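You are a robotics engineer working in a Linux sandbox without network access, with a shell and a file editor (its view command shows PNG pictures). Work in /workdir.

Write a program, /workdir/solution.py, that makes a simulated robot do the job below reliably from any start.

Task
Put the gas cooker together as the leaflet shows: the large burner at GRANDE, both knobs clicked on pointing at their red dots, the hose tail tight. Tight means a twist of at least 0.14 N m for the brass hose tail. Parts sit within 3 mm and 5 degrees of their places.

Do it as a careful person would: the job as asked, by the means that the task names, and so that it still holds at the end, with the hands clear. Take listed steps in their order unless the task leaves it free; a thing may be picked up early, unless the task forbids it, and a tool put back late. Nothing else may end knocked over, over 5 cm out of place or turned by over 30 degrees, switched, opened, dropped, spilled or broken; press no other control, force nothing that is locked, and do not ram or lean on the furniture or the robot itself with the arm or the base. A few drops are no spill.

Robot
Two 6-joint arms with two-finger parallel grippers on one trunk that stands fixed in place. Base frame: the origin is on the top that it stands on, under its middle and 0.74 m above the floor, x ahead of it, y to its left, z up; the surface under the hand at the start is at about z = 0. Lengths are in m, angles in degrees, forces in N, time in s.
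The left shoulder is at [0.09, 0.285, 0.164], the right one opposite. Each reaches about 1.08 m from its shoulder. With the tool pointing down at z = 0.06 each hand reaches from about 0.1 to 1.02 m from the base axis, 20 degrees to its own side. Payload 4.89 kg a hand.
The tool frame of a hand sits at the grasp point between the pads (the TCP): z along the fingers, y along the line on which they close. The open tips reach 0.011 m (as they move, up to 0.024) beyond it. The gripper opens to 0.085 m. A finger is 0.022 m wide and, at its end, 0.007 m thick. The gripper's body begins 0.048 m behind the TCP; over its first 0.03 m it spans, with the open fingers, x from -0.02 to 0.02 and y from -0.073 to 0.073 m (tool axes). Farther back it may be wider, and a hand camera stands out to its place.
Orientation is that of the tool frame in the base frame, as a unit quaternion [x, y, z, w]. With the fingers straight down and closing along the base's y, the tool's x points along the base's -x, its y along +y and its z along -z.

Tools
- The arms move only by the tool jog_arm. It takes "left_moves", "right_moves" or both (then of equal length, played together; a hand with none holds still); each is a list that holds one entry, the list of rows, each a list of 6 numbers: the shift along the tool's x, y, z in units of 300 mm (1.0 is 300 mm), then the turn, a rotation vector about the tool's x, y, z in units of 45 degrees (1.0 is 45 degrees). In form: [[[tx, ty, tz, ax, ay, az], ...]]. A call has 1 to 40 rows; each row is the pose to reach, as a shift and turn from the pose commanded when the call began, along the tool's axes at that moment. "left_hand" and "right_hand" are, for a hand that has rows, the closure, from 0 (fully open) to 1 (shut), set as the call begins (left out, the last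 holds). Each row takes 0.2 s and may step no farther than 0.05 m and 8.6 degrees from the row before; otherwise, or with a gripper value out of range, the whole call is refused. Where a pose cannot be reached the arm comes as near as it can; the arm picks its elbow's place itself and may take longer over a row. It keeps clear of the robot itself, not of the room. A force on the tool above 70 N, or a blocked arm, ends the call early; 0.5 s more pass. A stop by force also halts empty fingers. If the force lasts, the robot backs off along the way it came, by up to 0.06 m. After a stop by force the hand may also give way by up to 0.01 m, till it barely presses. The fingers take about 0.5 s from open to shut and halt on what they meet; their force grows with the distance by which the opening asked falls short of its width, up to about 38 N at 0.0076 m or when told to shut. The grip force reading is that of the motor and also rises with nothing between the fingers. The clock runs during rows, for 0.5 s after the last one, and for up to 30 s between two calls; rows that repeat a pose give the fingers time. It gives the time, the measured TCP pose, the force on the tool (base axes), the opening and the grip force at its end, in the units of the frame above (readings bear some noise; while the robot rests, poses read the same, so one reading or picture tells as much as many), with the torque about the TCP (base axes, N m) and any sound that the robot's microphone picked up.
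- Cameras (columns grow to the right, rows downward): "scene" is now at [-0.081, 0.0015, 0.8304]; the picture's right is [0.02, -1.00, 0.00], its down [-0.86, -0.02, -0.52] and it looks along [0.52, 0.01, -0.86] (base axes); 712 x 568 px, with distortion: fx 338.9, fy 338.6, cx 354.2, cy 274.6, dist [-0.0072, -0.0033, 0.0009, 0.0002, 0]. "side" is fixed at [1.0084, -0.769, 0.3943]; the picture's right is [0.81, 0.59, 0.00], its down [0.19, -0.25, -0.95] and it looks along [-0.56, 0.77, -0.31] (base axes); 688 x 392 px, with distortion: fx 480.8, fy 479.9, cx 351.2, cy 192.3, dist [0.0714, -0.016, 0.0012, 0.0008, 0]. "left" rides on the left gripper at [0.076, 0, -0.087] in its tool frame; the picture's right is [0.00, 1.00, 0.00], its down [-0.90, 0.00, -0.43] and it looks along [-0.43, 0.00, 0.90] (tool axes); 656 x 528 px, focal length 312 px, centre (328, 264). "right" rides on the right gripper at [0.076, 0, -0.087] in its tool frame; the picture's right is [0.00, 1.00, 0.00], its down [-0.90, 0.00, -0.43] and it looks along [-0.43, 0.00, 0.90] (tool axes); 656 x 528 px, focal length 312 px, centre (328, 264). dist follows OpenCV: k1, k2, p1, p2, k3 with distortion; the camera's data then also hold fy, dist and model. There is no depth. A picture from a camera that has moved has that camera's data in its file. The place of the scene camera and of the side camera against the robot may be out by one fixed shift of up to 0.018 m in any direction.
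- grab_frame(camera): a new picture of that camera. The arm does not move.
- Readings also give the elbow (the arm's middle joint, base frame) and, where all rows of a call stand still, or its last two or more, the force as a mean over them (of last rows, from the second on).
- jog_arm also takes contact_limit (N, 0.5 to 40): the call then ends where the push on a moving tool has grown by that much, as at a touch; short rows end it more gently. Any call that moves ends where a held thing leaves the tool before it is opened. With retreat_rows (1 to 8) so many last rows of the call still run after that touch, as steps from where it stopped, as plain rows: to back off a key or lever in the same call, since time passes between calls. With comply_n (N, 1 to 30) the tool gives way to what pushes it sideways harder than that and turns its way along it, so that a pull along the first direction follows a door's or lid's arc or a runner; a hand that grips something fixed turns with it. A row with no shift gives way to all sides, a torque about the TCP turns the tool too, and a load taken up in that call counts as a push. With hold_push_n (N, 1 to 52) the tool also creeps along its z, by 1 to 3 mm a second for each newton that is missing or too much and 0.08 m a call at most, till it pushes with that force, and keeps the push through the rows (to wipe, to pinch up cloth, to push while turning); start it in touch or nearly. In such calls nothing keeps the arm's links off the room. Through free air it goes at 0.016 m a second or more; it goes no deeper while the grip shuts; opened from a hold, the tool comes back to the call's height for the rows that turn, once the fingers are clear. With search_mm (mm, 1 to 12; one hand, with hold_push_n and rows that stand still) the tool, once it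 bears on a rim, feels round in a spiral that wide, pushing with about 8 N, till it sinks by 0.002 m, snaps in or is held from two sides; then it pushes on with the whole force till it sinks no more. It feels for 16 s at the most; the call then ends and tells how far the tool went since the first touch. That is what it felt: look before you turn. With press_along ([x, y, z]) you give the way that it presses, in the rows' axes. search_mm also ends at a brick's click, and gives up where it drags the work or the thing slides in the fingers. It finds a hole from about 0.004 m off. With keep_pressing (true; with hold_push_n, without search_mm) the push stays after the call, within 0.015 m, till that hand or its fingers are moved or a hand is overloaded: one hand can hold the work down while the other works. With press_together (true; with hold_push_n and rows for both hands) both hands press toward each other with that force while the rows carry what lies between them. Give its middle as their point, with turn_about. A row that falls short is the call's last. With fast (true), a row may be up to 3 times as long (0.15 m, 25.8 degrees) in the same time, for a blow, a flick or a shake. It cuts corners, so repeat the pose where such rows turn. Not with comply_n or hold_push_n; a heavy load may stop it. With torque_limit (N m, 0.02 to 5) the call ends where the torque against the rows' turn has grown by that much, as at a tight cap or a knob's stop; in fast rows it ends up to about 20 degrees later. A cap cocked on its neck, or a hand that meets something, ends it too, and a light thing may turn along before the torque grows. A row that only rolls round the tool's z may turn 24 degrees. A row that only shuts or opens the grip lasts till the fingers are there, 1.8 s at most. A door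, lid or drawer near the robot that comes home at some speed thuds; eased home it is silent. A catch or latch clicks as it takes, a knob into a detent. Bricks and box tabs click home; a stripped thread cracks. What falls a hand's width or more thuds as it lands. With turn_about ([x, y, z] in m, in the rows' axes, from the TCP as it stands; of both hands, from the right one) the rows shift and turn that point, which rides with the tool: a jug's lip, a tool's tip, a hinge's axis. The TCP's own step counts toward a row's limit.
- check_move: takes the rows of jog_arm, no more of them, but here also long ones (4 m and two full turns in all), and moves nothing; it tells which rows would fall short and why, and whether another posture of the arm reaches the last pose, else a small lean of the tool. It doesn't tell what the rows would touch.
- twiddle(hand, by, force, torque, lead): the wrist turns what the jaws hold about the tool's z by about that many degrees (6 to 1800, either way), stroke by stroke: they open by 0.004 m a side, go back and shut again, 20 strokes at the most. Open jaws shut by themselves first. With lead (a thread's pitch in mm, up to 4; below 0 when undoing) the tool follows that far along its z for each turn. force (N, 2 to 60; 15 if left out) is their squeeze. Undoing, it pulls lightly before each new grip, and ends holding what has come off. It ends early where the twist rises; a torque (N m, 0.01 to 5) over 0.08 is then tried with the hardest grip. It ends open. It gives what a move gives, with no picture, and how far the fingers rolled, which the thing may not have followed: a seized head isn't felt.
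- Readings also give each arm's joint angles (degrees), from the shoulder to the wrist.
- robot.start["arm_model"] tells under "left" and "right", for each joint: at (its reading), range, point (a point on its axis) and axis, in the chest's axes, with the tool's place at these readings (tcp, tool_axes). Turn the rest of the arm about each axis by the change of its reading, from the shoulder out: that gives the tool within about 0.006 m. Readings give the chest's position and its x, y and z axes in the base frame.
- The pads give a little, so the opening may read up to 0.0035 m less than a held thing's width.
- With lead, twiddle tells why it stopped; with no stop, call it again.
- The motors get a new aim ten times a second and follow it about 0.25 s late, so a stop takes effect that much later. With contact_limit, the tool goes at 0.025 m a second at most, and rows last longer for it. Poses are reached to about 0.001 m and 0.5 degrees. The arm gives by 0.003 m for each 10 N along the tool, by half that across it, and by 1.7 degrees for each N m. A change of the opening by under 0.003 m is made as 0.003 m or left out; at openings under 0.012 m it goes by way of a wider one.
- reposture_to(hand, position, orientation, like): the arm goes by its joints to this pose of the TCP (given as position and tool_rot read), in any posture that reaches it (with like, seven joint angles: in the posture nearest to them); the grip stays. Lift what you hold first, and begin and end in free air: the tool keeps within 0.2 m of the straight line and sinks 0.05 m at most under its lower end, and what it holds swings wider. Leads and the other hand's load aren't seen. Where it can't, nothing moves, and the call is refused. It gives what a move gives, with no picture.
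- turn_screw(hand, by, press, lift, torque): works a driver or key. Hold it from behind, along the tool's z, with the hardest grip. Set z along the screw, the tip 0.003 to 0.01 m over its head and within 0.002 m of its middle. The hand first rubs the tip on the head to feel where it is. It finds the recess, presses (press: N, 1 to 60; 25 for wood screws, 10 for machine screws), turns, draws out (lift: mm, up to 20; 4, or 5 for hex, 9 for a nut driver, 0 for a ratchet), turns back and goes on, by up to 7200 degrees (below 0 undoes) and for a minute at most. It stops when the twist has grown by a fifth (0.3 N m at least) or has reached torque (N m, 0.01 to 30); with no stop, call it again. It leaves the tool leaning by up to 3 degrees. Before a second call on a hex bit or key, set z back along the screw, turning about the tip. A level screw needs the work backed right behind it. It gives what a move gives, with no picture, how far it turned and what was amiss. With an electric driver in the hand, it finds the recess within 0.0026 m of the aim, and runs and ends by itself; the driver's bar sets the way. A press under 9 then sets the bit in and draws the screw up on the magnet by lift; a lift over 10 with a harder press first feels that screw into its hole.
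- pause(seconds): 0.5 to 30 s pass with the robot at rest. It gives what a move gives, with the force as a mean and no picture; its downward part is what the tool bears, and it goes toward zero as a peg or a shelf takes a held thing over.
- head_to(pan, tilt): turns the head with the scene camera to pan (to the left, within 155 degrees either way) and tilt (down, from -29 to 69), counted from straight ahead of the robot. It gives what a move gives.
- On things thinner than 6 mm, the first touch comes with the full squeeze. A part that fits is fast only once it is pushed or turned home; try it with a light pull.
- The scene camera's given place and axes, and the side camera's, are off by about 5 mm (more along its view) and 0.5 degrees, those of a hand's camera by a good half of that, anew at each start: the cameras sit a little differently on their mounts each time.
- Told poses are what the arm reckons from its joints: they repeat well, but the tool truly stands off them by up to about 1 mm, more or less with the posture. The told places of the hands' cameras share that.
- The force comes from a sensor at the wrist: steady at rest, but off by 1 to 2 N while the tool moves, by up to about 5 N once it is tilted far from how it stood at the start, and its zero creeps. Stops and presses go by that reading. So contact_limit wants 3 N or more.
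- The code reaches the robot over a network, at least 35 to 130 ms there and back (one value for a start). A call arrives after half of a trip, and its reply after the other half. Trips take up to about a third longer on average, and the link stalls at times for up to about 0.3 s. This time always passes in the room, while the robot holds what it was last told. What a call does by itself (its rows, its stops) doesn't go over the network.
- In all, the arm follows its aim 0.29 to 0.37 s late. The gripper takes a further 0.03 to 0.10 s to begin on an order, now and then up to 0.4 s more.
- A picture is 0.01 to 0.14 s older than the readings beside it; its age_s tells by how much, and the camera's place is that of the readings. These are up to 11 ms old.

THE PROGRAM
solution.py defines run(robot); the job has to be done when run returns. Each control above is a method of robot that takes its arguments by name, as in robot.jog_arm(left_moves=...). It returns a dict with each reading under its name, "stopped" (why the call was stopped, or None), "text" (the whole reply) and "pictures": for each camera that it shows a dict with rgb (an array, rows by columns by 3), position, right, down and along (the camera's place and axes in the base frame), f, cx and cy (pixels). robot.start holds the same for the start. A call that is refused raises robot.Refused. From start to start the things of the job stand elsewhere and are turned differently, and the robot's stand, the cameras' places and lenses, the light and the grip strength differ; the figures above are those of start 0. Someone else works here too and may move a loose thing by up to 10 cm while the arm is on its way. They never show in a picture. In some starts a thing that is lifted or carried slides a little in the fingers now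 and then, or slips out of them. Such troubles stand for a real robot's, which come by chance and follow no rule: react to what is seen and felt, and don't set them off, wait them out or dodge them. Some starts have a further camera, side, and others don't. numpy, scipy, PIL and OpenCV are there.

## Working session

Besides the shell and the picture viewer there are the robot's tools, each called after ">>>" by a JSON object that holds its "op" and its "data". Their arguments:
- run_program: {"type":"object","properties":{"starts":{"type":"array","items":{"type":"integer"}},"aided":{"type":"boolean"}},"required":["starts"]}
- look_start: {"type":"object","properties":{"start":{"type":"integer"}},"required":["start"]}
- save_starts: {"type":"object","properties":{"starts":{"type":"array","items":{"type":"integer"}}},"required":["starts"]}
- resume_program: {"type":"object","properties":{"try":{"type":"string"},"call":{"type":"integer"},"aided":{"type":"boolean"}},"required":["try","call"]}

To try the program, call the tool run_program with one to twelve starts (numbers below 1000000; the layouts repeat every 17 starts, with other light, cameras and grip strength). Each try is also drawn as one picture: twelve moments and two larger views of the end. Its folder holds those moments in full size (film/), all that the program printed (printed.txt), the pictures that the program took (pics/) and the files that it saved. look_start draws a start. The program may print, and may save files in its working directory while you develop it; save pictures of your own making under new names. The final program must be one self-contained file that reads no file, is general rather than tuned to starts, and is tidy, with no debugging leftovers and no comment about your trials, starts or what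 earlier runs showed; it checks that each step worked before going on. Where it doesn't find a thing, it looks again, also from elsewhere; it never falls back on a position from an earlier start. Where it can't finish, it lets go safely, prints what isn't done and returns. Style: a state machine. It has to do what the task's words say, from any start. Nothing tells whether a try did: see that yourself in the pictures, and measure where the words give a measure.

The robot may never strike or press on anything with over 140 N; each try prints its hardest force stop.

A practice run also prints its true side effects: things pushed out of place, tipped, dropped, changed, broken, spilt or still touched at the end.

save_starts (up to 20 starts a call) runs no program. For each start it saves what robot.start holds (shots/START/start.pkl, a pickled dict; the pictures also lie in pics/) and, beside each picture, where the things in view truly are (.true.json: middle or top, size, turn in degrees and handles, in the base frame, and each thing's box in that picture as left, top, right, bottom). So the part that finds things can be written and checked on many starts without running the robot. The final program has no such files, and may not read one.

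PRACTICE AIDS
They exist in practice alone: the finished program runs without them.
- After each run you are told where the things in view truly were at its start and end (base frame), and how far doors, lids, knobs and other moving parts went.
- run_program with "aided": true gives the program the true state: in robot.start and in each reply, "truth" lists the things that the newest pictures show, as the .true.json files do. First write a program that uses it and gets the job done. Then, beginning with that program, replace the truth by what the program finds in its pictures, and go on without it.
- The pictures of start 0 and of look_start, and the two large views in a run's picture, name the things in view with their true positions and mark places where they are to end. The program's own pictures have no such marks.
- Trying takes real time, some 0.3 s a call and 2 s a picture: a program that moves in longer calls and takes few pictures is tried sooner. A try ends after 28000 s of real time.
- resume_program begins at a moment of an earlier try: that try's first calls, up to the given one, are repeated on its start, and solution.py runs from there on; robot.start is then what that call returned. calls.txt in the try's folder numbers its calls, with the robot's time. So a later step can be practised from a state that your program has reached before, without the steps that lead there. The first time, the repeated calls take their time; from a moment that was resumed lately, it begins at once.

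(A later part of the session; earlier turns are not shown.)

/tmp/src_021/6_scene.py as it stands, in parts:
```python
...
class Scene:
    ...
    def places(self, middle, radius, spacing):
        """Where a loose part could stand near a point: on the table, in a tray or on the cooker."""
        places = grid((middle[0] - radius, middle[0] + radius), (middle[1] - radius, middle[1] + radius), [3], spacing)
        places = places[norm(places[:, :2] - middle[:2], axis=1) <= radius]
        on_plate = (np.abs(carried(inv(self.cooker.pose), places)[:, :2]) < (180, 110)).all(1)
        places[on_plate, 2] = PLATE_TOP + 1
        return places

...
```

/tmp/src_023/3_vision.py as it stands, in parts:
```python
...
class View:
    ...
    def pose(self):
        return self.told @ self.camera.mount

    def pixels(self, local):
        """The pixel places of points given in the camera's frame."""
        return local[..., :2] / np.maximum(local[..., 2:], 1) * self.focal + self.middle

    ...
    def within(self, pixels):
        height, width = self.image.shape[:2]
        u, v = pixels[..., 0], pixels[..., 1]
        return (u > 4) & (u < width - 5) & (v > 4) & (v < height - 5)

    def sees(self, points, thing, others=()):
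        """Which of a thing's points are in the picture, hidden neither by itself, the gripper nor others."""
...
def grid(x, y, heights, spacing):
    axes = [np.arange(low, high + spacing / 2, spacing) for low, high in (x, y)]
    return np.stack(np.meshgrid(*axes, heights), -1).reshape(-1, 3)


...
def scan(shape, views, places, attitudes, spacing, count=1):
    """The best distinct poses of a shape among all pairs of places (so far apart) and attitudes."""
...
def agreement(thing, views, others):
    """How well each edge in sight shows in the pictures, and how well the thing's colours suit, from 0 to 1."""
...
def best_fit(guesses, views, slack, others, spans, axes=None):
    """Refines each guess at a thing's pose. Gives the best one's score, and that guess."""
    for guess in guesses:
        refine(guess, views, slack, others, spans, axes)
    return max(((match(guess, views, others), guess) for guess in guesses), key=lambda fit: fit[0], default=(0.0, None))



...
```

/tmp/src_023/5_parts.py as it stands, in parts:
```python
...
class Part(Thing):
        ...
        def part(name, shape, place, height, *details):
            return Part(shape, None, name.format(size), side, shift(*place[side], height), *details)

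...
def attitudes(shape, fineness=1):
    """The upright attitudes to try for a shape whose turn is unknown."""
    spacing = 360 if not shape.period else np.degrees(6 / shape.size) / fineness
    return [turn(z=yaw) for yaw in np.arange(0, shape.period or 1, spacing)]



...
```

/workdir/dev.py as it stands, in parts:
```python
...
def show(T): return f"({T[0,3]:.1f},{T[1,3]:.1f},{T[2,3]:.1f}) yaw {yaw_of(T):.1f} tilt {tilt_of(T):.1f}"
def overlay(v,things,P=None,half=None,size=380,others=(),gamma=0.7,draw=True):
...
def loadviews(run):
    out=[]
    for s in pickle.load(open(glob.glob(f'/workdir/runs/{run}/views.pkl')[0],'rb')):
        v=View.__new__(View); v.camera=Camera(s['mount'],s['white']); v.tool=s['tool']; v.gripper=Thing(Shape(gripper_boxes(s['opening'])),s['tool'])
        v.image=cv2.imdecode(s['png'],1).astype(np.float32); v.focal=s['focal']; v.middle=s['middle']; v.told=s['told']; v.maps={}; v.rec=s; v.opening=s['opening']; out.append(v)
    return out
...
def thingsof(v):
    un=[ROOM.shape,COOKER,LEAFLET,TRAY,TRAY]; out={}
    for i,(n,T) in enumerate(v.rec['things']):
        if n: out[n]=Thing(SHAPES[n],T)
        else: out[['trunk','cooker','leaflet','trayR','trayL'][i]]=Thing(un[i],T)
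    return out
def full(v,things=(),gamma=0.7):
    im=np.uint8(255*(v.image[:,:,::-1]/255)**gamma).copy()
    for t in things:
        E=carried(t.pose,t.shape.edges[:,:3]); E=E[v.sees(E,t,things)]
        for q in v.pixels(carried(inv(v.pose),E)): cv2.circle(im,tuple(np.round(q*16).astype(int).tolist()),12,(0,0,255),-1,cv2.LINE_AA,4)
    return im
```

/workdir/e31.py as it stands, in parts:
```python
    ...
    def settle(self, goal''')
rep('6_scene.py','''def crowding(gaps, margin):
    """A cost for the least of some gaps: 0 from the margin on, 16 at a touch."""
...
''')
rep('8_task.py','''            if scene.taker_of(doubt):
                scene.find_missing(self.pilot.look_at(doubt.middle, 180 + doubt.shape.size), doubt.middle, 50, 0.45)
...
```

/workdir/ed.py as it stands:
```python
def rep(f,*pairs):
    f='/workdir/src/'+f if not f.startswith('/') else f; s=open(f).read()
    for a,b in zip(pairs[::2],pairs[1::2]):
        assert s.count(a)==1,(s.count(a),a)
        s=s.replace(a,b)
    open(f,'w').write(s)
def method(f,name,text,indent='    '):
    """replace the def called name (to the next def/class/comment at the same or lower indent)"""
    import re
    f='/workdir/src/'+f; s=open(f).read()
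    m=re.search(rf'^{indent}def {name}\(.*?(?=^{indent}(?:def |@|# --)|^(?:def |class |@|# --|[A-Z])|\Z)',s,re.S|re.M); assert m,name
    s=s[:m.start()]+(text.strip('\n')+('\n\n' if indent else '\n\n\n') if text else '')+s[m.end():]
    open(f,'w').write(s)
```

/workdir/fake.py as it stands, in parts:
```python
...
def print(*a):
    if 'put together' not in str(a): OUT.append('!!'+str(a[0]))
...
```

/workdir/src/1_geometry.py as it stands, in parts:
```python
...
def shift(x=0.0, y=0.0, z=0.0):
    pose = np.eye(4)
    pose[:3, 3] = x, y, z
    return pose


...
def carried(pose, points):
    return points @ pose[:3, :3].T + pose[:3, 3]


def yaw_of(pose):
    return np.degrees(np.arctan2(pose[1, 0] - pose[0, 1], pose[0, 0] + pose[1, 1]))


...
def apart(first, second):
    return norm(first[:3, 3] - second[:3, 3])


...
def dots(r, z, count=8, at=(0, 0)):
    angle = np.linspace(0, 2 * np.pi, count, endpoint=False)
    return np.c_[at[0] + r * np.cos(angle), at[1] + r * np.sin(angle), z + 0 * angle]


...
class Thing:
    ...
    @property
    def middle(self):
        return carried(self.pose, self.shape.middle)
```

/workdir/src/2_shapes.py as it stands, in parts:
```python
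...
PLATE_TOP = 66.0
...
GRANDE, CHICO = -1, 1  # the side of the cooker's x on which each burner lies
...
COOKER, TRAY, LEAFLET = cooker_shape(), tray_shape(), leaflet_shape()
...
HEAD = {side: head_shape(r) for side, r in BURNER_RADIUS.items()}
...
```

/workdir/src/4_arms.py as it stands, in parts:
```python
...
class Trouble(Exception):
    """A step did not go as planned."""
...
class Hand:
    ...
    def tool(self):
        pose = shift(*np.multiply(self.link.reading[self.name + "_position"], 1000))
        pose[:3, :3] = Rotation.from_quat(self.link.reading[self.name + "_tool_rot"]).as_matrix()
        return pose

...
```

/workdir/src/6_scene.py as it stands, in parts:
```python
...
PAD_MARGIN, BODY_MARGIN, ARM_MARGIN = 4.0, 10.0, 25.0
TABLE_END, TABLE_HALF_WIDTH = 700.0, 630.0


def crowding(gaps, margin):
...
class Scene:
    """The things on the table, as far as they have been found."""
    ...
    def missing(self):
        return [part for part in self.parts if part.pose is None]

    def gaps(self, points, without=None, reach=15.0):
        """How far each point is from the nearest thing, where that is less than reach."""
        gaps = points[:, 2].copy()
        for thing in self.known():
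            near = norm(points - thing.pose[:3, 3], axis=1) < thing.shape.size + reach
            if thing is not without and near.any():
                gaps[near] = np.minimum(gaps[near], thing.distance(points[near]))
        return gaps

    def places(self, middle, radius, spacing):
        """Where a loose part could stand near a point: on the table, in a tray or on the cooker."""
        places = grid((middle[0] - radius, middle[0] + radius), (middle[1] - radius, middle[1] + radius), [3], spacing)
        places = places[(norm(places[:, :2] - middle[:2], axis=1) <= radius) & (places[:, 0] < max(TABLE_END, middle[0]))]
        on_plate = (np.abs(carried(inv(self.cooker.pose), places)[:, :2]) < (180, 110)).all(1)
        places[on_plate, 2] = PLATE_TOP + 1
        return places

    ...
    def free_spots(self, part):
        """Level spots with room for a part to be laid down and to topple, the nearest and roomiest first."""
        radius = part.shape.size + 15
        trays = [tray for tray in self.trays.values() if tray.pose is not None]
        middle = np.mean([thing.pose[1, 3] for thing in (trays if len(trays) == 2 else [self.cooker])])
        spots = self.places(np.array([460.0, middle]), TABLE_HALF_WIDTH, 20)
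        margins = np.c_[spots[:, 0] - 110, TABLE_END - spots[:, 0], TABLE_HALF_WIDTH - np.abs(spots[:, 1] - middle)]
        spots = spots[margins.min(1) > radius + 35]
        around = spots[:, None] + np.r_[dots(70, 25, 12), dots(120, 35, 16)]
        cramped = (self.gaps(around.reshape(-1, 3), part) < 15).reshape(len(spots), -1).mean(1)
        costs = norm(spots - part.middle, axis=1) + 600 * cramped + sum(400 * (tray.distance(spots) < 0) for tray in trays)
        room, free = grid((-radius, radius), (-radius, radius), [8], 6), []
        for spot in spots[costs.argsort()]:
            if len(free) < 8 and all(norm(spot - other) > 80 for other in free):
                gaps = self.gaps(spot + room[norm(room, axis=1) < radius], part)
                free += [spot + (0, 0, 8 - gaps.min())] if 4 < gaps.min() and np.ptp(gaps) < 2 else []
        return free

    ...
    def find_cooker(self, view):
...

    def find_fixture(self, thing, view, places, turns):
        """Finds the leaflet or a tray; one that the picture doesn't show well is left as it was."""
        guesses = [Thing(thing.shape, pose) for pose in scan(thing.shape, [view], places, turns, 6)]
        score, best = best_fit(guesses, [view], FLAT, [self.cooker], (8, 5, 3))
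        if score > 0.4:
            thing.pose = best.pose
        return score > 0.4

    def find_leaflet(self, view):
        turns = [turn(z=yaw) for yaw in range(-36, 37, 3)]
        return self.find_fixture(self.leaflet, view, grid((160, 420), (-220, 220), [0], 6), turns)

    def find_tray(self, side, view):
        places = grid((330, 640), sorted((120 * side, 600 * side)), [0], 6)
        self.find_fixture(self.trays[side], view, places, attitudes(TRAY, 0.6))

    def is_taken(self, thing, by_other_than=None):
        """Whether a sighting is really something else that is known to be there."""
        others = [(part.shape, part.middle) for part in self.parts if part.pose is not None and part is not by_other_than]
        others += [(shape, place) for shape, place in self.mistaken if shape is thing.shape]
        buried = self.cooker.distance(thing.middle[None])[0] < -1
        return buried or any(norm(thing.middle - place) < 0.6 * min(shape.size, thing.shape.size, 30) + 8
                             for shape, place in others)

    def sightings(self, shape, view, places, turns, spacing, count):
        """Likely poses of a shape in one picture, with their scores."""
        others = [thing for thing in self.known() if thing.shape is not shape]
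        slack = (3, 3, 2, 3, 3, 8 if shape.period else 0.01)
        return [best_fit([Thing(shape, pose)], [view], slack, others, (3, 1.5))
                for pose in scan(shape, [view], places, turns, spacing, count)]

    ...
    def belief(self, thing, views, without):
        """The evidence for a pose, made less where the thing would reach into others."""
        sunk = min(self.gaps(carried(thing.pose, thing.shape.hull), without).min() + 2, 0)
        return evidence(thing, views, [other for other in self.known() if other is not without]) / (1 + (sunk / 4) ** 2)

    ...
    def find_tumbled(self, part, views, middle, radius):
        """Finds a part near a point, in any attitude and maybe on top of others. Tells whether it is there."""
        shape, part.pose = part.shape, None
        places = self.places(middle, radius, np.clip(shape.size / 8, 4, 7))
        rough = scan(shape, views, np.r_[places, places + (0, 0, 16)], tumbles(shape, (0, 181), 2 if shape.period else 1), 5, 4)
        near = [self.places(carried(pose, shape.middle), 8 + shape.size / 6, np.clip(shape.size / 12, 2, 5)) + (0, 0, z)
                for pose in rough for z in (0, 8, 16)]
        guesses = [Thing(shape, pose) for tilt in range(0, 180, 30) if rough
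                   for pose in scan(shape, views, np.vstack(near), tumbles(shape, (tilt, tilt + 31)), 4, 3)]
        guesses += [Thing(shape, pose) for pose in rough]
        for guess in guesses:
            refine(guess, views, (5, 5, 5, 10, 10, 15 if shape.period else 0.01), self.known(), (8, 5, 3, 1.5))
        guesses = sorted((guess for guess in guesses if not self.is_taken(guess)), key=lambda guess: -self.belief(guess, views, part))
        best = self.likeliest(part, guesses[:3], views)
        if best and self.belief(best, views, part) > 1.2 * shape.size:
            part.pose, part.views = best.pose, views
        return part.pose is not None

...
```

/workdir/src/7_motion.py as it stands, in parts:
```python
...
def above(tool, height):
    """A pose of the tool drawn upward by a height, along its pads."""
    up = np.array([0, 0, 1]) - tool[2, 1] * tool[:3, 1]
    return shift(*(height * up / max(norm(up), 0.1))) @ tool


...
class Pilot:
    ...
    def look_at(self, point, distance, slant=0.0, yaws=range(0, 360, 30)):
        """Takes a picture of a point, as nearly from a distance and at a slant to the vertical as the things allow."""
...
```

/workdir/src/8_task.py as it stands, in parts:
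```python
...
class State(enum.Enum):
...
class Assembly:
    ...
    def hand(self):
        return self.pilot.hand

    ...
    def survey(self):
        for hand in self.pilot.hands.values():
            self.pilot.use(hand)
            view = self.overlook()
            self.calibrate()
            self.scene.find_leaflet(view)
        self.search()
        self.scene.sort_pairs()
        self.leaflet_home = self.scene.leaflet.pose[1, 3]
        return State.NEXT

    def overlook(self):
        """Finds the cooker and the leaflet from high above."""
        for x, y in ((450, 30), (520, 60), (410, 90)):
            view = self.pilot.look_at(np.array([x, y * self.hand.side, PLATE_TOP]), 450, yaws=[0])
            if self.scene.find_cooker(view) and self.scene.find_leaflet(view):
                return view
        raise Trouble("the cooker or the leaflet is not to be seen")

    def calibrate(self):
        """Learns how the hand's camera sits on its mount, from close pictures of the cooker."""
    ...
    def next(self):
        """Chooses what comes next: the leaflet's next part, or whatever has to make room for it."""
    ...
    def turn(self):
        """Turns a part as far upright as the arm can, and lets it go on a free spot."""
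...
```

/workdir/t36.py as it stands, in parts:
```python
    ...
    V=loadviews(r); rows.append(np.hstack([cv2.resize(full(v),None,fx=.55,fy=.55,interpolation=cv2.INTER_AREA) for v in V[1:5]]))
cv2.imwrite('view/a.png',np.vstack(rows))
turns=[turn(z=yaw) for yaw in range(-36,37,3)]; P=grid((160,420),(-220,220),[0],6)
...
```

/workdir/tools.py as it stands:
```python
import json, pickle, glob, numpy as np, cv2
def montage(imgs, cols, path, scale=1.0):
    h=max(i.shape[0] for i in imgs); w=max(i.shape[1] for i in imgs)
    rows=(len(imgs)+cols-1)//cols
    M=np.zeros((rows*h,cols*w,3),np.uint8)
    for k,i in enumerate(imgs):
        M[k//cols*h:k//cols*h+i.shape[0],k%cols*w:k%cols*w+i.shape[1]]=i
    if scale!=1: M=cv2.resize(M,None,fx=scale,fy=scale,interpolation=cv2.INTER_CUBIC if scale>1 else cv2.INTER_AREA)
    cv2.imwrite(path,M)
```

```bash
cd /workdir && sed -n 60,178p runs/025_start110/log.txt | grep -v "jog" | cut -c1-130 | head -90; sed -n 245,325p runs/025_start110/log.txt | grep "find_t"; sed -n 587,600p runs/025_start110/log.txt | cut -c1-150
```

```text
   #54 look 22
   #57 look 23
   #60 look 24
   #62 look 25
   #65 look 26
   #69 look 27
    (0.0,0.0,0.0) y0.0 t0.0
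    (525.8,-24.2,0.0) y94.6 t0.0
    (278.3,-41.3,0.0) y-1.6 t0.0
    (484.2,-359.4,-0.0) y0.4 t0.0
    (485.1,299.2,-0.0) y0.4 t0.0
   the large burner's drip dish (556.2,-400.4,3.4) y-0.0 t0.6
   the small burner's drip dish (557.2,339.7,3.3) y0.0 t0.7
   the small burner head (525.0,224.3,3.6) y-0.0 t1.1
   the large burner head (524.7,-284.6,4.0) y-0.0 t1.5
   the large flame ring (442.1,-284.6,2.2) y-0.0 t1.0
   the small flame ring (422.5,243.7,2.0) y-0.0 t0.9
   the large burner cap (259.5,-308.0,2.1) y-0.0 t0.6
   the large burner's pan support (403.9,-404.2,3.7) y-0.1 t0.2
   the small burner's pan support (404.7,344.1,2.8) y-0.1 t0.1
   the large burner's knob (604.8,-280.3,2.8) y69.5 t0.4
   the small burner's knob (605.0,219.4,3.0) y110.0 t0.1
   the hose tail (627.8,277.2,2.7) y0.0 t0.4
  mount [-1.04, 4.23, 4.56, -0.51, 0.25, -0.36] [185.  183.2 169.2]
  mount [2.44, 2.18, -1.34, -0.2, -0.19, 0.01] [177.4 174.4 157.9]
NEXT  cpu 39
   #71 look 28
     fit  0.53 v1 (343.4,209.5,3.1) y-0.0 t1.1 moved [-0.6  1.5  0.1  0.7 -0.9 -0. ]
     fit  0.29 v1 (602.2,215.9,3.1) y-0.0 t0.5 moved [ 0.2 -1.1  0.1  0.4  0.2 -0. ]
     fit  0.28 v1 (355.7,220.3,3.0) y-0.0 t0.1 moved [-0.3  0.3 -0.  -0.1  0.1 -0. ]
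     fit  0.00 v1 (525.8,221.1,2.7) y0.0 t0.7 moved [ 4.8  1.1 -0.3  0.2  0.6  0. ]
   #75 look 29
     fit  0.00 v1 (437.7,-285.4,3.0) y-0.0 t0.4 moved [ 0.7  0.6 -0.  -0.2  0.3 -0. ]
     fit  0.31 v1 (269.3,-306.4,3.0) y-0.0 t0.8 moved [ 0.3  0.6 -0.  -0.7  0.2 -0. ]
     fit  0.33 v1 (602.3,-275.6,3.0) y-0.0 t0.3 moved [ 0.3  1.4  0.  -0.2  0.3 -0. ]
     fit  0.51 v1 (460.6,-107.7,66.8) y0.0 t1.0 moved [-0.4 -1.7 -0.2  0.6  0.7  0. ]
   #77 look 30
   #79 look 31
     fit  0.00 v1 (442.3,-281.3,3.0) y-0.0 t0.2 moved [ 0.3 -1.3 -0.   0.2  0.1 -0. ]
     fit  0.19 v1 (357.6,-284.2,2.9) y-0.0 t0.4 moved [-0.4  1.8 -0.1 -0.4  0.2 -0. ]
     fit  0.40 v1 (551.6,-397.4,2.6) y0.0 t0.9 moved [-1.4 -0.4 -0.4  0.4 -0.9  0. ]
     fit  0.28 v1 (265.6,-307.8,3.0) y-0.0 t0.3 moved [ 0.6 -0.8 -0.   0.3  0.1 -0. ]
   #82 look 32
     fit  0.52 v1 (343.5,209.2,2.9) y-0.0 t0.2 moved [ 0.5  1.2 -0.1 -0.2  0.1 -0. ]
     fit  0.00 v1 (533.2,220.8,2.2) y0.0 t0.1 moved [-1.8  0.8 -0.8  0.1  0.   0. ]
     fit  0.41 v1 (492.5,507.8,2.9) y-0.0 t0.6 moved [-0.5 -0.2 -0.1  0.4 -0.4 -0. ]
     fit  0.28 v1 (353.9,219.4,3.2) y0.0 t0.3 moved [ 1.9 -0.6  0.2  0.1  0.3  0. ]
   #84 look 33
     fit  0.00 v1 (526.1,230.2,2.8) y-0.0 t0.5 moved [ 1.1 -0.8 -0.2  0.   0.5 -0. ]
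     fit  0.52 v1 (567.3,-158.8,66.8) y0.0 t0.7 moved [ 0.3  0.2 -0.2 -0.6  0.4  0. ]
     fit  0.19 v1 (599.8,223.5,3.1) y0.0 t0.5 moved [-0.2  1.5  0.1 -0.4  0.3  0. ]
     fit  0.00 v1 (588.0,-201.0,3.0) y0.0 t0.0 moved [0. 0. 0. 0. 0. 0.]
   #86 look 34
     fit  0.00 v1 (577.6,-199.6,67.0) y0.0 t0.0 moved [ 0.2  0.2 -0.  -0.   0.   0. ]
     fit  0.00 v1 (558.8,-199.8,67.0) y0.0 t0.0 moved [-0.6  0.  -0.  -0.   0.   0. ]
   #89 look 35
     fit  0.00 v1 (525.7,233.0,2.6) y-0.0 t0.3 moved [ 0.7 -1.  -0.4  0.3  0.2 -0. ]
     fit  0.30 v1 (445.9,-286.6,3.5) y-0.0 t0.3 moved [-1.1 -1.6  0.5  0.3 -0.1 -0. ]
     fit  0.39 v1 (342.6,205.3,3.7) y-0.0 t2.2 moved [ 0.6  1.3  0.7  1.2  1.9 -0. ]
     fit  0.20 v1 (359.6,-281.6,2.6) y0.0 t2.2 moved [-0.4  0.4 -0.4  2.1  0.4  0. ]
   #92 look 36
     fit  0.36 v1 (593.3,812.9,3.3) y-0.0 t0.1 moved [-0.7  0.9  0.3  0.1  0.1 -0. ]
     fit  0.40 v1 (582.3,803.8,3.2) y-0.0 t0.1 moved [ 0.3  0.8  0.2 -0.1 -0.  -0. ]
     fit  0.39 v1 (559.3,793.4,2.9) y-0.0 t0.8 moved [ 1.3 -0.6 -0.1  0.7 -0.3 -0. ]
     fit  0.19 v1 (445.7,345.7,3.1) y-0.0 t0.2 moved [-1.3 -1.3  0.1 -0.1  0.2 -0. ]
   #94 look 37
   #96 look 38
     fit  0.42 v1 (346.6,204.5,2.8) y0.0 t0.5 moved [-0.4  0.5 -0.2  0.4 -0.2  0. ]
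     fit  0.43 v1 (306.3,713.8,3.0) y0.0 t0.6 moved [ 1.3 -0.2  0.   0.4 -0.5  0. ]
     fit  0.43 v1 (329.6,725.4,2.9) y-0.0 t0.5 moved [ 0.6 -0.6 -0.1  0.5  0.  -0. ]
     fit  0.19 v1 (353.3,221.5,3.1) y-0.0 t0.2 moved [ 0.3 -0.5  0.1  0.2  0.2 -0. ]
   #98 look 39
     fit  0.02 v1 (355.0,688.3,3.3) y-0.0 t0.5 moved [ 0.4  0.9  0.3 -0.5  0.1 -0. ]
     fit  0.02 v1 (330.8,688.4,3.7) y-0.0 t0.5 moved [ 0.2  1.   0.7 -0.4  0.3 -0. ]
     fit  0.01 v1 (309.3,688.1,3.4) y0.0 t0.7 moved [-0.3  0.8  0.4 -0.7  0.1  0. ]
   #101 look 40
     fit  0.27 v1 (604.1,-275.2,2.8) y0.0 t0.5 moved [ 0.1  1.8 -0.2  0.1  0.5  0. ]
     fit  0.00 v1 (533.0,-288.8,2.8) y0.0 t0.2 moved [-2.   0.2 -0.2 -0.  -0.2  0. ]
     fit  0.00 v1 (520.0,-286.0,3.0) y0.0 t0.0 moved [0. 0. 0. 0. 0. 0.]
     fit  0.08 v1 (551.9,-224.9,3.1) y0.0 t0.5 moved [-1.1 -1.9  0.1  0.4 -0.2  0. ]
   #104 look 41
     fit  0.00 v1 (521.0,223.9,2.5) y0.0 t0.1 moved [ 1.   0.9 -0.5 -0.1  0.1  0. ]
     fit  0.21 v1 (600.5,223.2,3.0) y0.0 t0.2 moved [-0.5  0.2 -0.  -0.2 -0.1  0. ]
     fit  0.12 v1 (629.0,206.4,3.0) y-0.0 t0.3 moved [ 1.   1.4 -0.  -0.2  0.2 -0. ]
     fit  0.10 v1 (628.4,393.0,2.9) y0.0 t0.2 moved [ 0.4 -1.  -0.1  0.1  0.2  0. ]
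      find_tumbled 0.0 None
      find_tumbled 1.0 (448.3,-275.8,25.6) y-6.1 t23.5
      find_tumbled 0.0 None
      find_tumbled 0.0 None
      find_tumbled 0.0 None
      find_tumbled 0.0 None
      find_tumbled 0.0 None
      find_tumbled 0.0 None
      find_tumbled 0.0 None
      find_tumbled 1.0 (347.0,208.0,4.2) y1.5 t21.9
      find_tumbled 1.0 (344.4,210.5,4.1) y2.2 t4.2
FIND the small burner cap cpu 361
   #337 t879 jog l n6 {'left_hand': 0.0} [402.2 210.5  84.7] F [0.0, 0.0, 1.2] Tz 0.0 w 85.2 pan 10.7 j7 10.3 
   #338 look 118
      sight 1.0 (344.3,210.8,4.3) y2.8 t4.3
     fit  0.76 v1 (404.6,344.9,3.7) y0.1 t0.2 moved [-0.1  0.8  0.9  0.1 -0.2  0.2]
APPROACH the small burner cap cpu 364
     grip  risk 16.2 slant 4 own 7.4 lean 8 yaw 33 open 58 cpu 3.0
   #339 t886 jog l n6 {'left_hand': 0.32} [344.8 211.3  80.5] F [-0.2, 0.4, 1.0] Tz -0.01 w 58.3 pan 11.8 j7 44.7 
   #340 look 119
      sight 1.0 (344.4,210.6,4.2) y2.1 t4.3
      measure 1.0 (344.3,210.8,4.2) y2.7 t4.1
     grip  risk 16.0 slant 4 own 7.4 lean 8 yaw 33 open 58 cpu 2.5
TAKE the small burner cap cpu 374
   #341 t894 jog l n2 {'left_hand': 0.32} [344.9 211.5  75. ] F [-0.4, 0.4, 1.0] Tz 0.01 w 58.3 pan 11.8 j7 44.6 
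```

```bash
cd /workdir && cat > t38.py <<'EOF'
from dev import *
V=loadviews('025_start110')
v=next(v for v in V if v.rec['state'].startswith('APPROACH the small burner cap')); cap=thingsof(v)['the small burner cap']; print(show(cap.pose))
ims=[]
for i,w in enumerate(V):
    p=w.pixels(carried(inv(w.pose),cap.middle))
    if w.within(p) and w.sees(cap.middle[None]+(0,0,8),cap)[0] and (i<58 or w is v):
        o=[t for n,t in thingsof(w).items() if n!='the small burner cap'] if i>12 else []
        s,b=best_fit([Thing(cap.shape,cap.pose)],[w],(3,3,2,3,3,.01),o,(3,1.5)); s0,_=best_fit([Thing(cap.shape,shift(*cap.pose[:2,3],3))],[w],(3,3,2,3,3,.01),o,(3,1.5))
        print(i,w.rec['hand'],w.rec['state'][:6],round(apart(w.pose,cap.pose)),round(s,2),round(s0,2),round(agreement(b,[w],o)[1],2))
        im=overlay(w,[cap],half=45*300/apart(w.pose,cap.pose),size=220,draw=False); cv2.putText(im,str(i),(4,18),0,.6,(0,0,255),2); ims.append(im)
ims=ims[:18]; ims+=[0*ims[0]]*(-len(ims)%6)
cv2.imwrite('view/a.png',np.vstack([np.hstack(ims[i:i+6]) for i in range(0,len(ims),6)]))
EOF
python3 t38.py
```

```text
(344.3,210.8,4.3) yaw 2.8 tilt 4.3Traceback (most recent call last):
  File "/workdir/t38.py", line 9, in <module>
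    s,b=best_fit([Thing(cap.shape,cap.pose)],[w],(3,3,2,3,3,.01),o,(3,1.5)); s0,_=best_fit([Thing(cap.shape,shift(*cap.pose[:2,3],3))],[w],(3,3,2,3,3,.01),o,(3,1.5))
        ~~~~~~~~^^^^^^^^^^^^^^^^^^^^^^^^^^^^^^^^^^^^^^^^^^^^^^^^^^^^^^^^^^^
  File "<string>", line 586, in best_fit
  File "<string>", line 586, in <genexpr>
  File "<string>", line 536, in match
  File "<string>", line 528, in agreement
  File "<string>", line 440, in colour_map
TypeError: unsupported operand type(s) for +: 'NoneType' and 'int'
```

View /workdir/view/a.png

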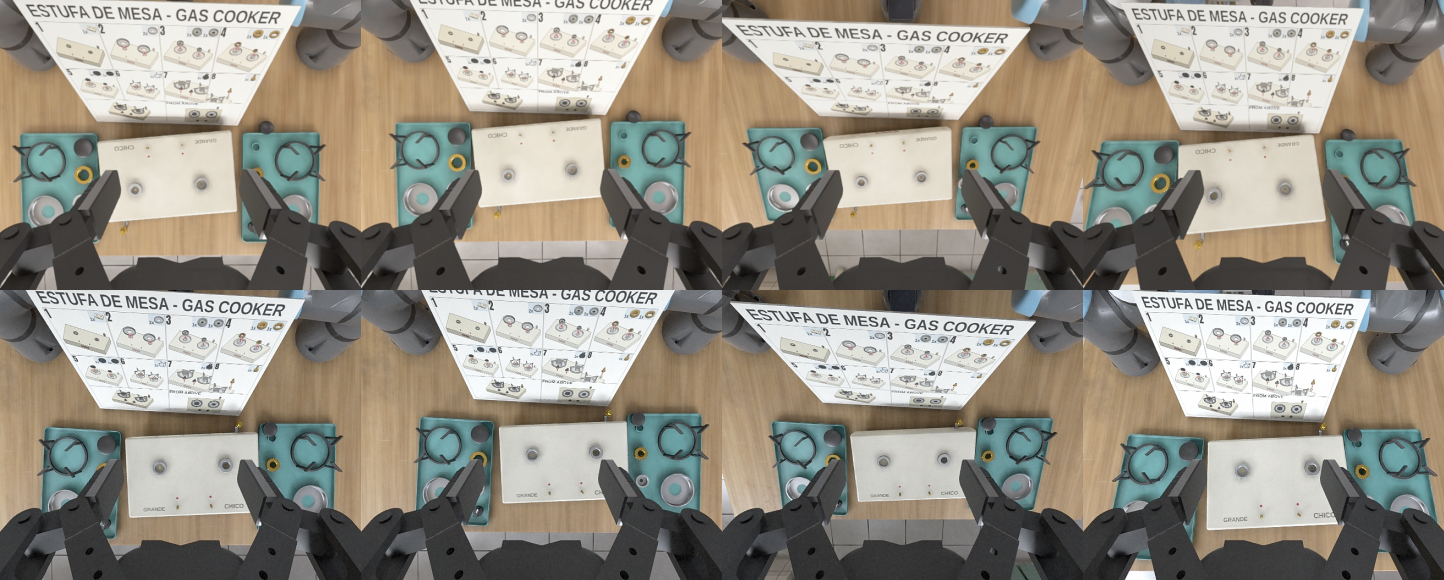

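```bash
cd /workdir && sed -i 's/    if w.within(p) and/    if w.camera.white is not None and w.within(p) and/' t38.py && python3 t38.py
```

```text
(344.3,210.8,4.3) yaw 2.8 tilt 4.3
1 right SURVEY 457 0.16 0.2 0.94
9 left SURVEY 460 0.59 0.59 1.0
10 left SURVEY 341 0.17 0.58 0.76
14 right SURVEY 692 0.02 0.02 1.0
16 left SURVEY 419 0.53 0.55 1.0
17 left SURVEY 210 0.67 0.69 1.0
21 right SURVEY 498 0.63 0.61 1.0
24 left SURVEY 494 0.55 0.56 1.0
28 left NEXT  445 0.56 0.54 1.0
29 right NEXT  693 0.0 0.0 1.0
30 right NEXT  430 0.34 0.34 1.0
31 right NEXT  677 0.46 0.46 0.95
32 left NEXT  419 0.52 0.52 1.0
35 right NEXT  497 0.6 0.56 0.99
38 left NEXT  493 0.56 0.57 1.0
43 left SEEK t 434 0.49 0.5 0.96
46 left SEEK t 441 0.55 0.55 0.99
48 left SEEK t 407 0.55 0.55 0.96
49 left SEEK t 454 0.49 0.5 0.88
50 left SEEK t 366 0.51 0.52 0.94
57 left SLIDE  552 0.63 0.64 1.0
119 left APPROA 182 0.62 0.55 0.98
```

View /workdir/view/a.png

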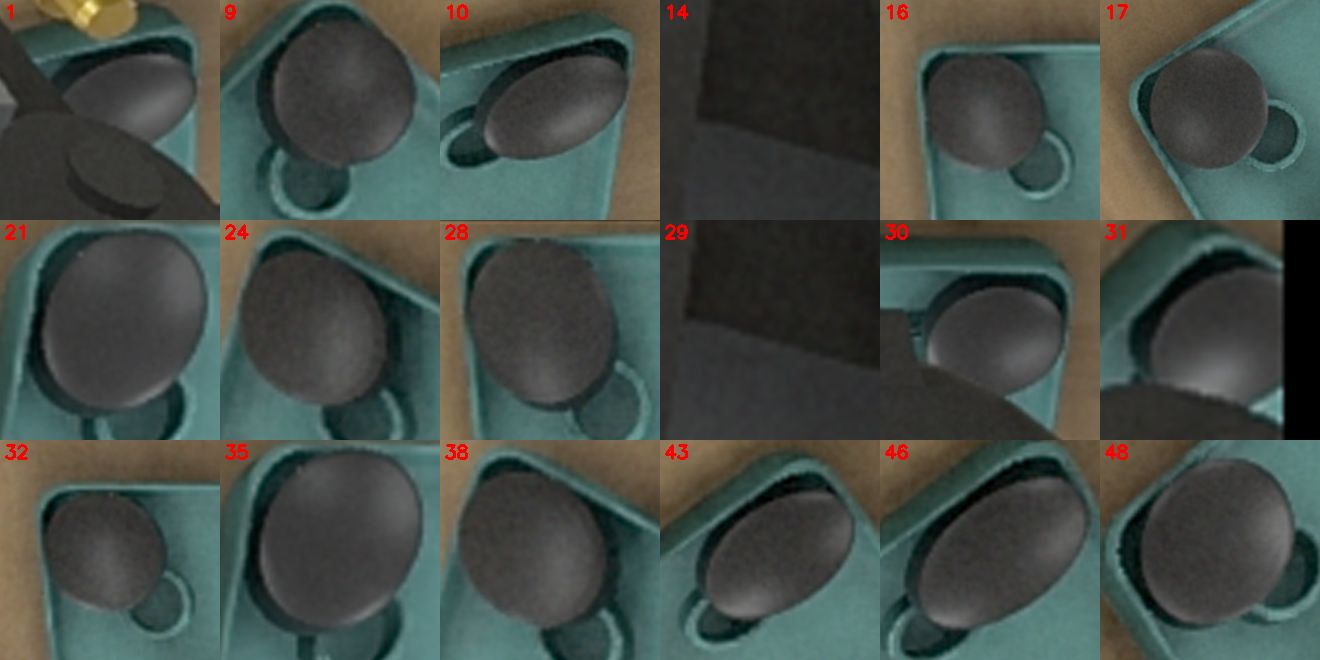

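```bash
cd /workdir && cat > t39.py <<'EOF'
from dev import *
V=loadviews('025_start110')
for i in (16,17):
    v=V[i]; sc=Scene(); th=thingsof(v); sc.cooker=th['cooker']; sc.leaflet=th['leaflet']
    for n,s in (('trayR',-1),('trayL',1)):
        if n in th: sc.trays[s]=th[n]
    for p in sc.parts:
        if p.name in th: p.pose=th[p.name].pose
    print(i,list(th))
    mid,rad=(np.array([343.4,209.5,11]),50) if i==17 else (np.array([500,340,0]),300)
    for shape in {p.shape for p in sc.missing()}:
        print('  ',next(p.name for p in sc.parts if p.shape is shape),[(round(float(s),2),t.pose[:3,3].round().tolist()) for s,t in sc.sightings(shape,v,sc.places(mid,rad,3),attitudes(shape),3,4) if s>0.3])
EOF
python3 t39.py; sed -n 36,60p runs/025_start110/log.txt | cut -c1-100
```

```text
16 ['trunk', 'cooker', 'leaflet', 'trayR', 'trayL', "the large burner's drip dish", "the small burner's drip dish", 'the small burner head', 'the large burner head', 'the large flame ring', 'the small flame ring', 'the large burner cap', "the large burner's pan support", "the small burner's pan support", "the large burner's knob", "the small burner's knob", 'the hose tail']
   the small burner cap [(0.55, [344.0, 209.0, 3.0]), (0.39, [491.0, 505.0, 3.0])]
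17 ['trunk', 'cooker', 'leaflet', 'trayR', 'trayL', "the large burner's drip dish", "the small burner's drip dish", 'the small burner head', 'the large burner head', 'the large flame ring', 'the small flame ring', 'the large burner cap', "the large burner's pan support", "the small burner's pan support", "the large burner's knob", "the small burner's knob", 'the hose tail']
   the small burner cap [(0.39, [341.0, 206.0, 3.0])]
     fit  0.81 v1 (485.1,299.2,-0.0) y0.4 t0.0 moved [-0.9 -0.8 -0.   0.  -0.   0.4]
   #29 t53 jog l n10 {'left_hand': 0.0} [466.3 675.1 113. ] F [0.0, -0.5, 0.3] Tz -0.01 w 85.2 pan -
   #30 look 13
   #31 t58 jog l n19 {'left_hand': 0.0} [327.3 250.2 599.5] F [0.6, -0.3, -0.5] Tz -0.01 w 85.2 pan 
   #32 t59 jog l n2  [329.4 250.  599.3] F [-0.3, -0.1, -0.3] Tz -0.02 w 85.2 pan 7.2 j7 7.1 
   #33 t62 jog r n10 {'right_hand': 0.0} [ 529.  -288.7  299.7] F [-0.2, -0.2, 0.4] Tz 0.01 w 85.2 p
   #34 look 14
     fit  0.71 v1 (484.2,-359.4,-0.0) y0.4 t0.0 moved [-1.8  0.6 -0.  -0.   0.   0.4]
   #35 t67 jog r n5 {'right_hand': 0.0} [ 360.  -311.1  299.6] F [-0.3, 0.5, 0.4] Tz 0.02 w 85.2 pan
   #36 look 15
   #37 t70 jog r n9 {'right_hand': 0.0} [ 329.8 -251.   600.1] F [0.1, -0.5, 0.2] Tz -0.02 w 85.2 pa
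   #38 t72 jog l n9 {'left_hand': 0.0} [367.2 340.  300.4] F [0.0, 0.0, 0.7] Tz -0.01 w 85.2 pan -8.
   #39 look 16
   #40 t75 jog l n7 {'left_hand': 0.0} [395.2 180.8 113.2] F [0.1, 0.2, 0.3] Tz 0.01 w 85.2 pan 17.9
   #41 look 17
   #42 t78 jog l n10 {'left_hand': 0.0} [547.7 504.9 114.8] F [0.1, -0.3, 0.5] Tz -0.02 w 85.2 pan -
   #43 look 18
   #44 t82 jog l n15 {'left_hand': 0.0} [508.6   9.1 299.7] F [0.2, 0.2, -0.3] Tz 0.01 w 85.2 pan 31
   #45 look 19
   #46 t84 jog l n8 {'left_hand': 0.0} [ 445.2 -229.8  177.2] F [0.2, 0.2, -0.1] Tz 0.02 w 85.2 pan 
   #47 look 20
   #48 t89 jog l n18 {'left_hand': 0.0} [330.7 250.9 598.6] F [0.1, -0.6, 0.0] Tz -0.03 w 85.2 pan 7
   #49 t92 jog r n11 {'right_hand': 0.0} [539.5 -60.4 300.9] F [-0.3, -0.4, 0.5] Tz 0.0 w 85.2 pan 2
   #50 look 21
   #51 t105 jog r n11 {'right_hand': 0.0} [ 329.8 -249.4  600.3] F [-0.4, 0.1, 0.0] Tz -0.01 w 85.2 
```

```bash
cd /workdir && cat > t40.py <<'EOF'
from dev import *
V=loadviews('025_start110')
ims=[cv2.resize(full(V[i]),None,fx=.7,fy=.7,interpolation=cv2.INTER_AREA) for i in (12,13,36,37,38,39)]
print([V[i].tool[:3,3].round().tolist() for i in (12,13,36,37,38,39)])
cv2.imwrite('view/a.png',np.vstack([np.hstack(ims[:3]),np.hstack(ims[3:])]))
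EOF
python3 t40.py
```

```text
[[527.0, 390.0, 301.0], [466.0, 675.0, 113.0], [532.0, 588.0, 300.0], [610.0, 822.0, 113.0], [280.0, 509.0, 299.0], [380.0, 754.0, 114.0]]
```

View /workdir/view/a.png

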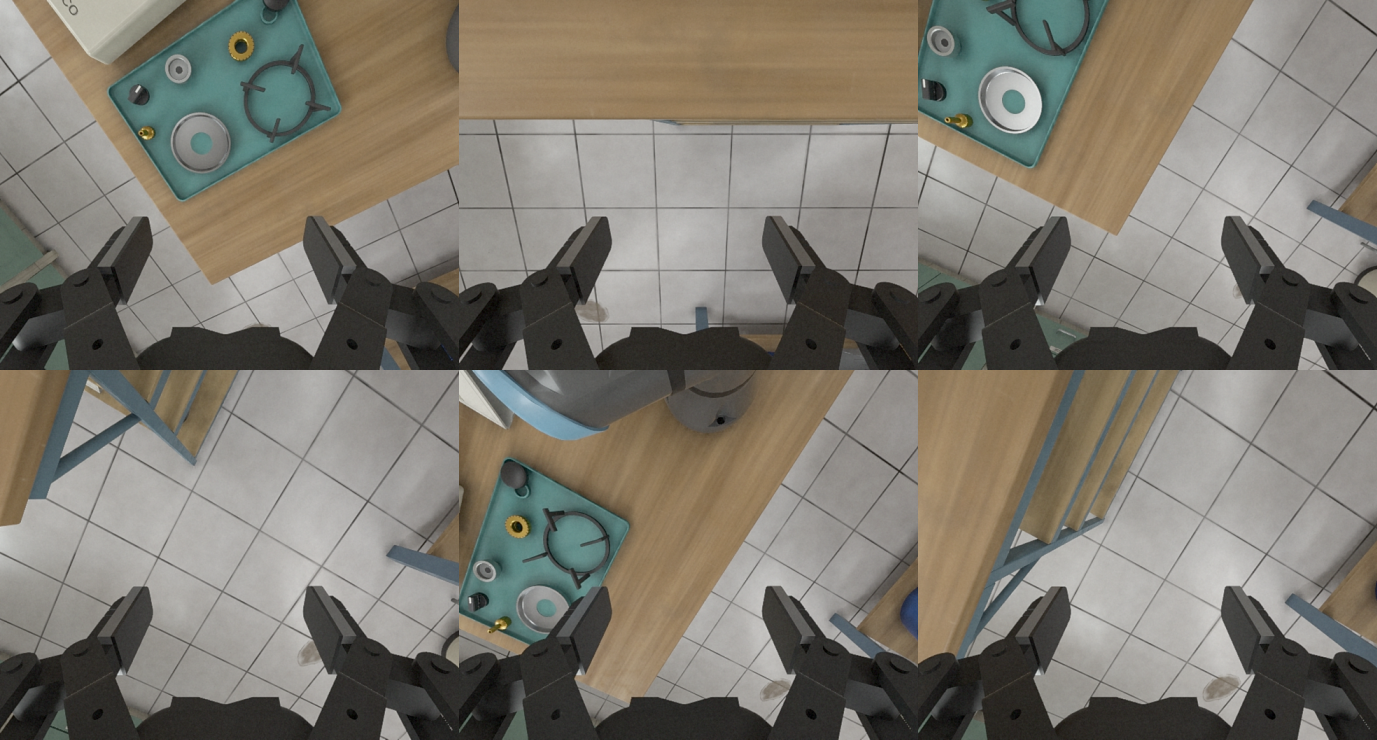

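```bash
cd /workdir && grep -n "head (" runs/025_start104/log.txt runs/024_start1005/log.txt runs/021_start*/log.txt | grep large | cut -c1-120; sed -n 200,216p runs/025_start104/log.txt | cut -c1-150
```

```text
runs/025_start104/log.txt:59:   the large burner head (587.7,612.2,3.0) y0.0 t0.4
runs/024_start1005/log.txt:62:   the large burner head (586.8,613.3,3.2) y0.0 t0.4
runs/021_start17/log.txt:55:   the large burner head (535.2,-274.7,3.4) y-0.0 t1.8
runs/021_start2010/log.txt:56:   the large burner head (527.5,-382.6,4.5) y-0.0 t0.9
runs/021_start21/log.txt:53:   the large burner head (528.9,-382.7,3.6) y-0.0 t1.5
runs/021_start30/log.txt:50:   the large burner head (545.4,-229.3,3.8) y0.0 t1.9
runs/021_start3001/log.txt:52:   the large burner head (526.8,-285.8,4.2) y0.0 t1.8
runs/021_start31/log.txt:50:   the large burner head (526.9,-285.4,3.3) y-0.0 t1.9
runs/021_start4008/log.txt:50:   the large burner head (545.9,-229.7,3.2) y0.0 t1.1
   #104 look 30
     fit cooker 0.68 v1 (485.1,-39.7,-0.0) y92.1 t0.0 moved [-0.2  0.1  0.  -0.   0.  -0.1]
     fit  0.67 v1 (455.5,47.3,66.7) y-28.0 t0.3 moved [-0.2 -0.1 -0.1  0.1 -0.2 -0. ]
  misfit [ 0.4 -0.3  0.3  0. ]
NEXT the small burner head cpu 61
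FIND the large burner head cpu 61
   #105 t232 jog l n17 {'left_hand': 0.0} [637.6 641.7 101.7] F [-0.8, -0.6, -0.1] Tz -0.02 w 85.2 pan -33.2 j7 -3.2 
   #106 look 31
      sight 0.0 (587.7,612.2,3.0) y0.0 t0.4
  TROUBLE it is not where it was seen
RECOVER the large burner head cpu 62
   #107 t234 jog l n7  [637.4 641.8 147.3] F [0.0, -0.2, -0.3] Tz -0.03 w 85.2 pan -33.2 j7 -3.2 
NEXT the large burner head cpu 62
   #108 t237 jog l n10 {'left_hand': 0.0} [558.8 339.7 299.9] F [-0.5, -0.2, -0.3] Tz -0.03 w 85.2 pan -5.8 j7 -5.3 
   #109 look 32
     fit  0.33 v1 (458.2,55.2,66.3) y-0.0 t1.4 moved [ 0.2  0.2 -0.7  0.8 -1.2 -0. ]
     fit  0.19 v1 (622.9,612.6,2.9) y0.0 t0.6 moved [-0.1 -0.4 -0.1  0.4 -0.4  0. ]
```

```bash
cd /workdir && cat > t41.py <<'EOF'
from dev import *
V=loadviews('025_start104'); H=Thing(HEAD[GRANDE],shift(587.7,612.2,3))
ims=[full(V[12],[H]),full(V[31],[H])]
cv2.imwrite('view/a.png',np.hstack(ims))
EOF
python3 t41.py
```

```text
(no output)
```

View /workdir/view/a.png

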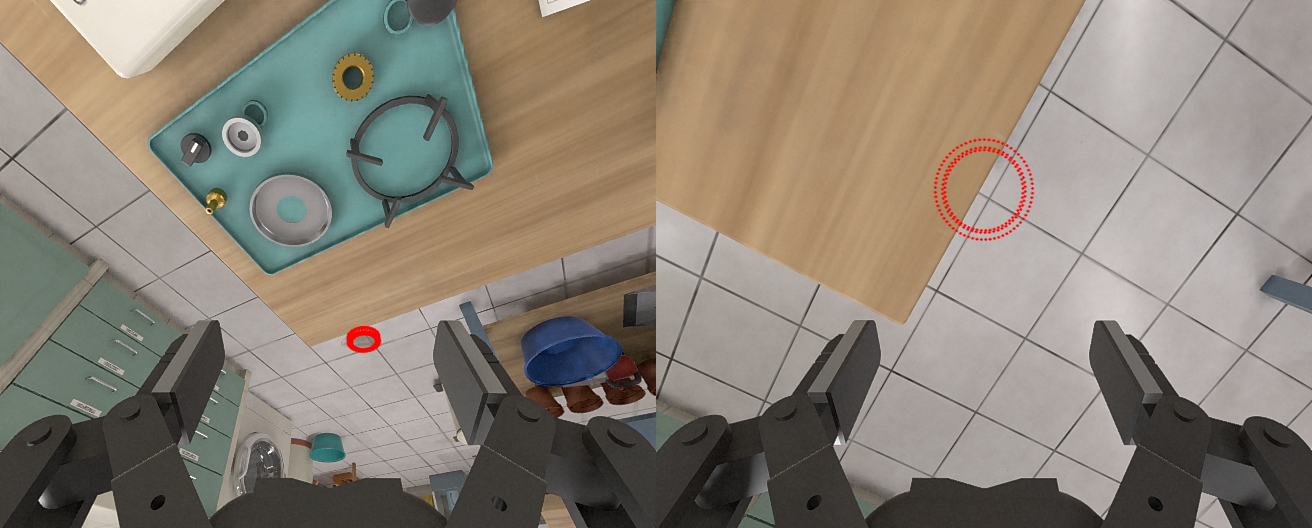

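```bash
cd /workdir && cat > e32.py <<'EOF'
from ed import *
rep('6_scene.py',
'''TABLE_END, TABLE_HALF_WIDTH = 700.0, 630.0
''','''TABLE_END, TABLE_HALF_WIDTH = 700.0, 630.0
NUDGES = np.r_[dots(0, 0, 1), dots(4, 0, 6)]
''',
'''    def gaps(self, points''','''    def middle(self):
        """The y of the table's middle."""
        trays = [tray for tray in self.trays.values() if tray.pose is not None]
        return np.mean([thing.pose[1, 3] for thing in (trays if len(trays) == 2 else [self.cooker])])

    def gaps(self, points''',
'''        places = places[(norm(places[:, :2] - middle[:2], axis=1) <= radius) & (places[:, 0] < max(TABLE_END, middle[0]))]
''','''        places = places[norm(places[:, :2] - middle[:2], axis=1) <= radius]
        bounds = np.maximum((TABLE_END, TABLE_HALF_WIDTH - 25), np.abs(middle[:2] - (0, self.middle())))
        places = places[(np.abs(places[:, :2] - (0, self.middle())) < bounds).all(1)]
''',
'''        radius = part.shape.size + 15
        trays = [tray for tray in self.trays.values() if tray.pose is not None]
        middle = np.mean([thing.pose[1, 3] for thing in (trays if len(trays) == 2 else [self.cooker])])
''','''        radius, middle = part.shape.size + 15, self.middle()
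        trays = [tray for tray in self.trays.values() if tray.pose is not None]
''',
'''        return [best_fit([Thing(shape, pose)], [view], slack, others, (3, 1.5))
''','''        return [best_fit([Thing(shape, shift(*nudge) @ pose) for nudge in NUDGES], [view], slack, others, (3, 1.5))
''',
'''        if best and self.belief(best, views, part) > 1.2 * shape.size:''','''        if best and not self.is_taken(best) and self.belief(best, views, part) > 1.2 * shape.size:''')
method('6_scene.py','find_fixture','''
    def find_fixture(self, thing, view, places, turns, least_score):
        """Finds the leaflet or a tray; one that the picture doesn't show well is left as it was."""
        guesses = [Thing(thing.shape, pose) for pose in scan(thing.shape, [view], places, turns, 6, 6)]
        score, best = best_fit(guesses, [view], (10, 10, 3, 0.3, 0.3, 3), [self.cooker], (8, 5, 3, 1.5))
        if score > least_score:
            thing.pose = shift(*best.pose[:2, 3]) @ turn(z=yaw_of(best.pose))
        return score > least_score
''')
rep('6_scene.py','grid((160, 420), (-220, 220), [0], 6), turns)','grid((160, 420), (-220, 220), [0], 6), turns, 0.6)',
'attitudes(TRAY, 0.6))','attitudes(TRAY, 0.6), 0.4)')
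rep('8_task.py','''            view = self.overlook()
            self.calibrate()
''','''            self.look_for_cooker()
            view = self.look_for_leaflet()
            self.calibrate()
''',
'''        self.overlook()
        return State.NEXT
''','''        self.look_for_leaflet()
        return State.NEXT
''','''            self.overlook()
            return State.CARRY''','''            self.look_for_cooker()
            return State.CARRY''','''        self.overlook()
        seat, side''','''        self.look_for_cooker()
        seat, side''')
method('8_task.py','overlook','''
    def look_for_cooker(self):
        for x, y in ((450, 30), (520, 60), (410, 90)):
            if self.scene.find_cooker(self.pilot.look_at(np.array([x, y * self.hand.side, PLATE_TOP]), 450, yaws=[0])):
                return
        raise Trouble("the cooker is not to be seen")

    def look_for_leaflet(self):
        """Finds the leaflet from high above. Gives the picture that shows it."""
        for x, y, slant in ((240, 0, -26), (240, 40, 0), (260, -40, -13)):
            view = self.pilot.look_at(np.array([x, y * self.hand.side, 130.0]), 420, slant, yaws=[0])
            if self.scene.find_leaflet(view):
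                return view
        raise Trouble("the leaflet is not to be seen")
''')
EOF
python3 e32.py && grep -n overlook src/*.py *.py | head; python3 t39.py | grep -v trunk; cat t25.py | head -30
```

```text
e32.py:39:rep('8_task.py','''            view = self.overlook()
e32.py:45:'''        self.overlook()
e32.py:49:''','''            self.overlook()
e32.py:51:            return State.CARRY''','''        self.overlook()
e32.py:54:method('8_task.py','overlook','''
solution.py:1502:            view = self.overlook()
solution.py:1510:    def overlook(self):
solution.py:1650:        self.overlook()
solution.py:1749:            self.overlook()
solution.py:1832:        self.overlook()
   the small burner cap [(0.55, [344.0, 210.0, 3.0]), (0.42, [491.0, 506.0, 2.0])]
   the small burner cap [(0.69, [343.0, 210.0, 4.0])]
from dev import *
import sys,multiprocessing as mp
cv2.setNumThreads(1)
NM={CAP[-1]:'large black',CAP[1]:'small black',KNOB:'knob',SUPPORT:'support'}
def work(arg):
    run,lo=arg; COLOURS['black']=((-4.0,lo,-0.1),(-1.1,0.25,0.4))
    vs=loadviews(run); S=[v for v in vs if v.rec['state'].startswith('SURVEY')][12:16]; th=thingsof(vs[min(len(vs)-1,vs.index(S[-1])+1)]); k=int(run.split('start')[1]); tr=truth(k)
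    s=Scene(); s.cooker.pose,s.leaflet.pose=th['cooker'].pose,th['leaflet'].pose; s.trays[-1].pose,s.trays[1].pose=th['trayR'].pose,th['trayL'].pose
    out=f'{run[4:]} {lo}'
    for sh,nm in NM.items():
        best={}; false=0
        for j,v in enumerate(S):
            pl=s.places(np.array([500 if j<2 else 310,340.*(1 if v.rec['hand']=='left' else -1)]),300,3)
            for sc,x in s.sightings(sh,v,pl,attitudes(sh),3,4):
                d=[(norm(x.pose[:2,3]-np.array(t['centre'][:2])*1000),t) for t in tr if 'tray' not in t['name']]; dd,t=min(d,key=lambda e:e[0])
                if dd<10 and nm in t['name']: key=t['centre'][1]>0; best[key]=max(best.get(key,0),sc)
                elif dd>25: false=max(false,sc)
        out+=f" | {nm[:5]} "+' '.join(f'{b:.2f}' for b in best.values())+f' f{false:.2f}'
    return out
if __name__=='__main__':
    runs=['021_start1005','021_start21','021_start30','019_start12','019_start8','019_start15']
    with mp.Pool(2) as p: print('\n'.join(p.map(work,[(r,lo) for r in runs for lo in (-0.2,-0.7)])))
```

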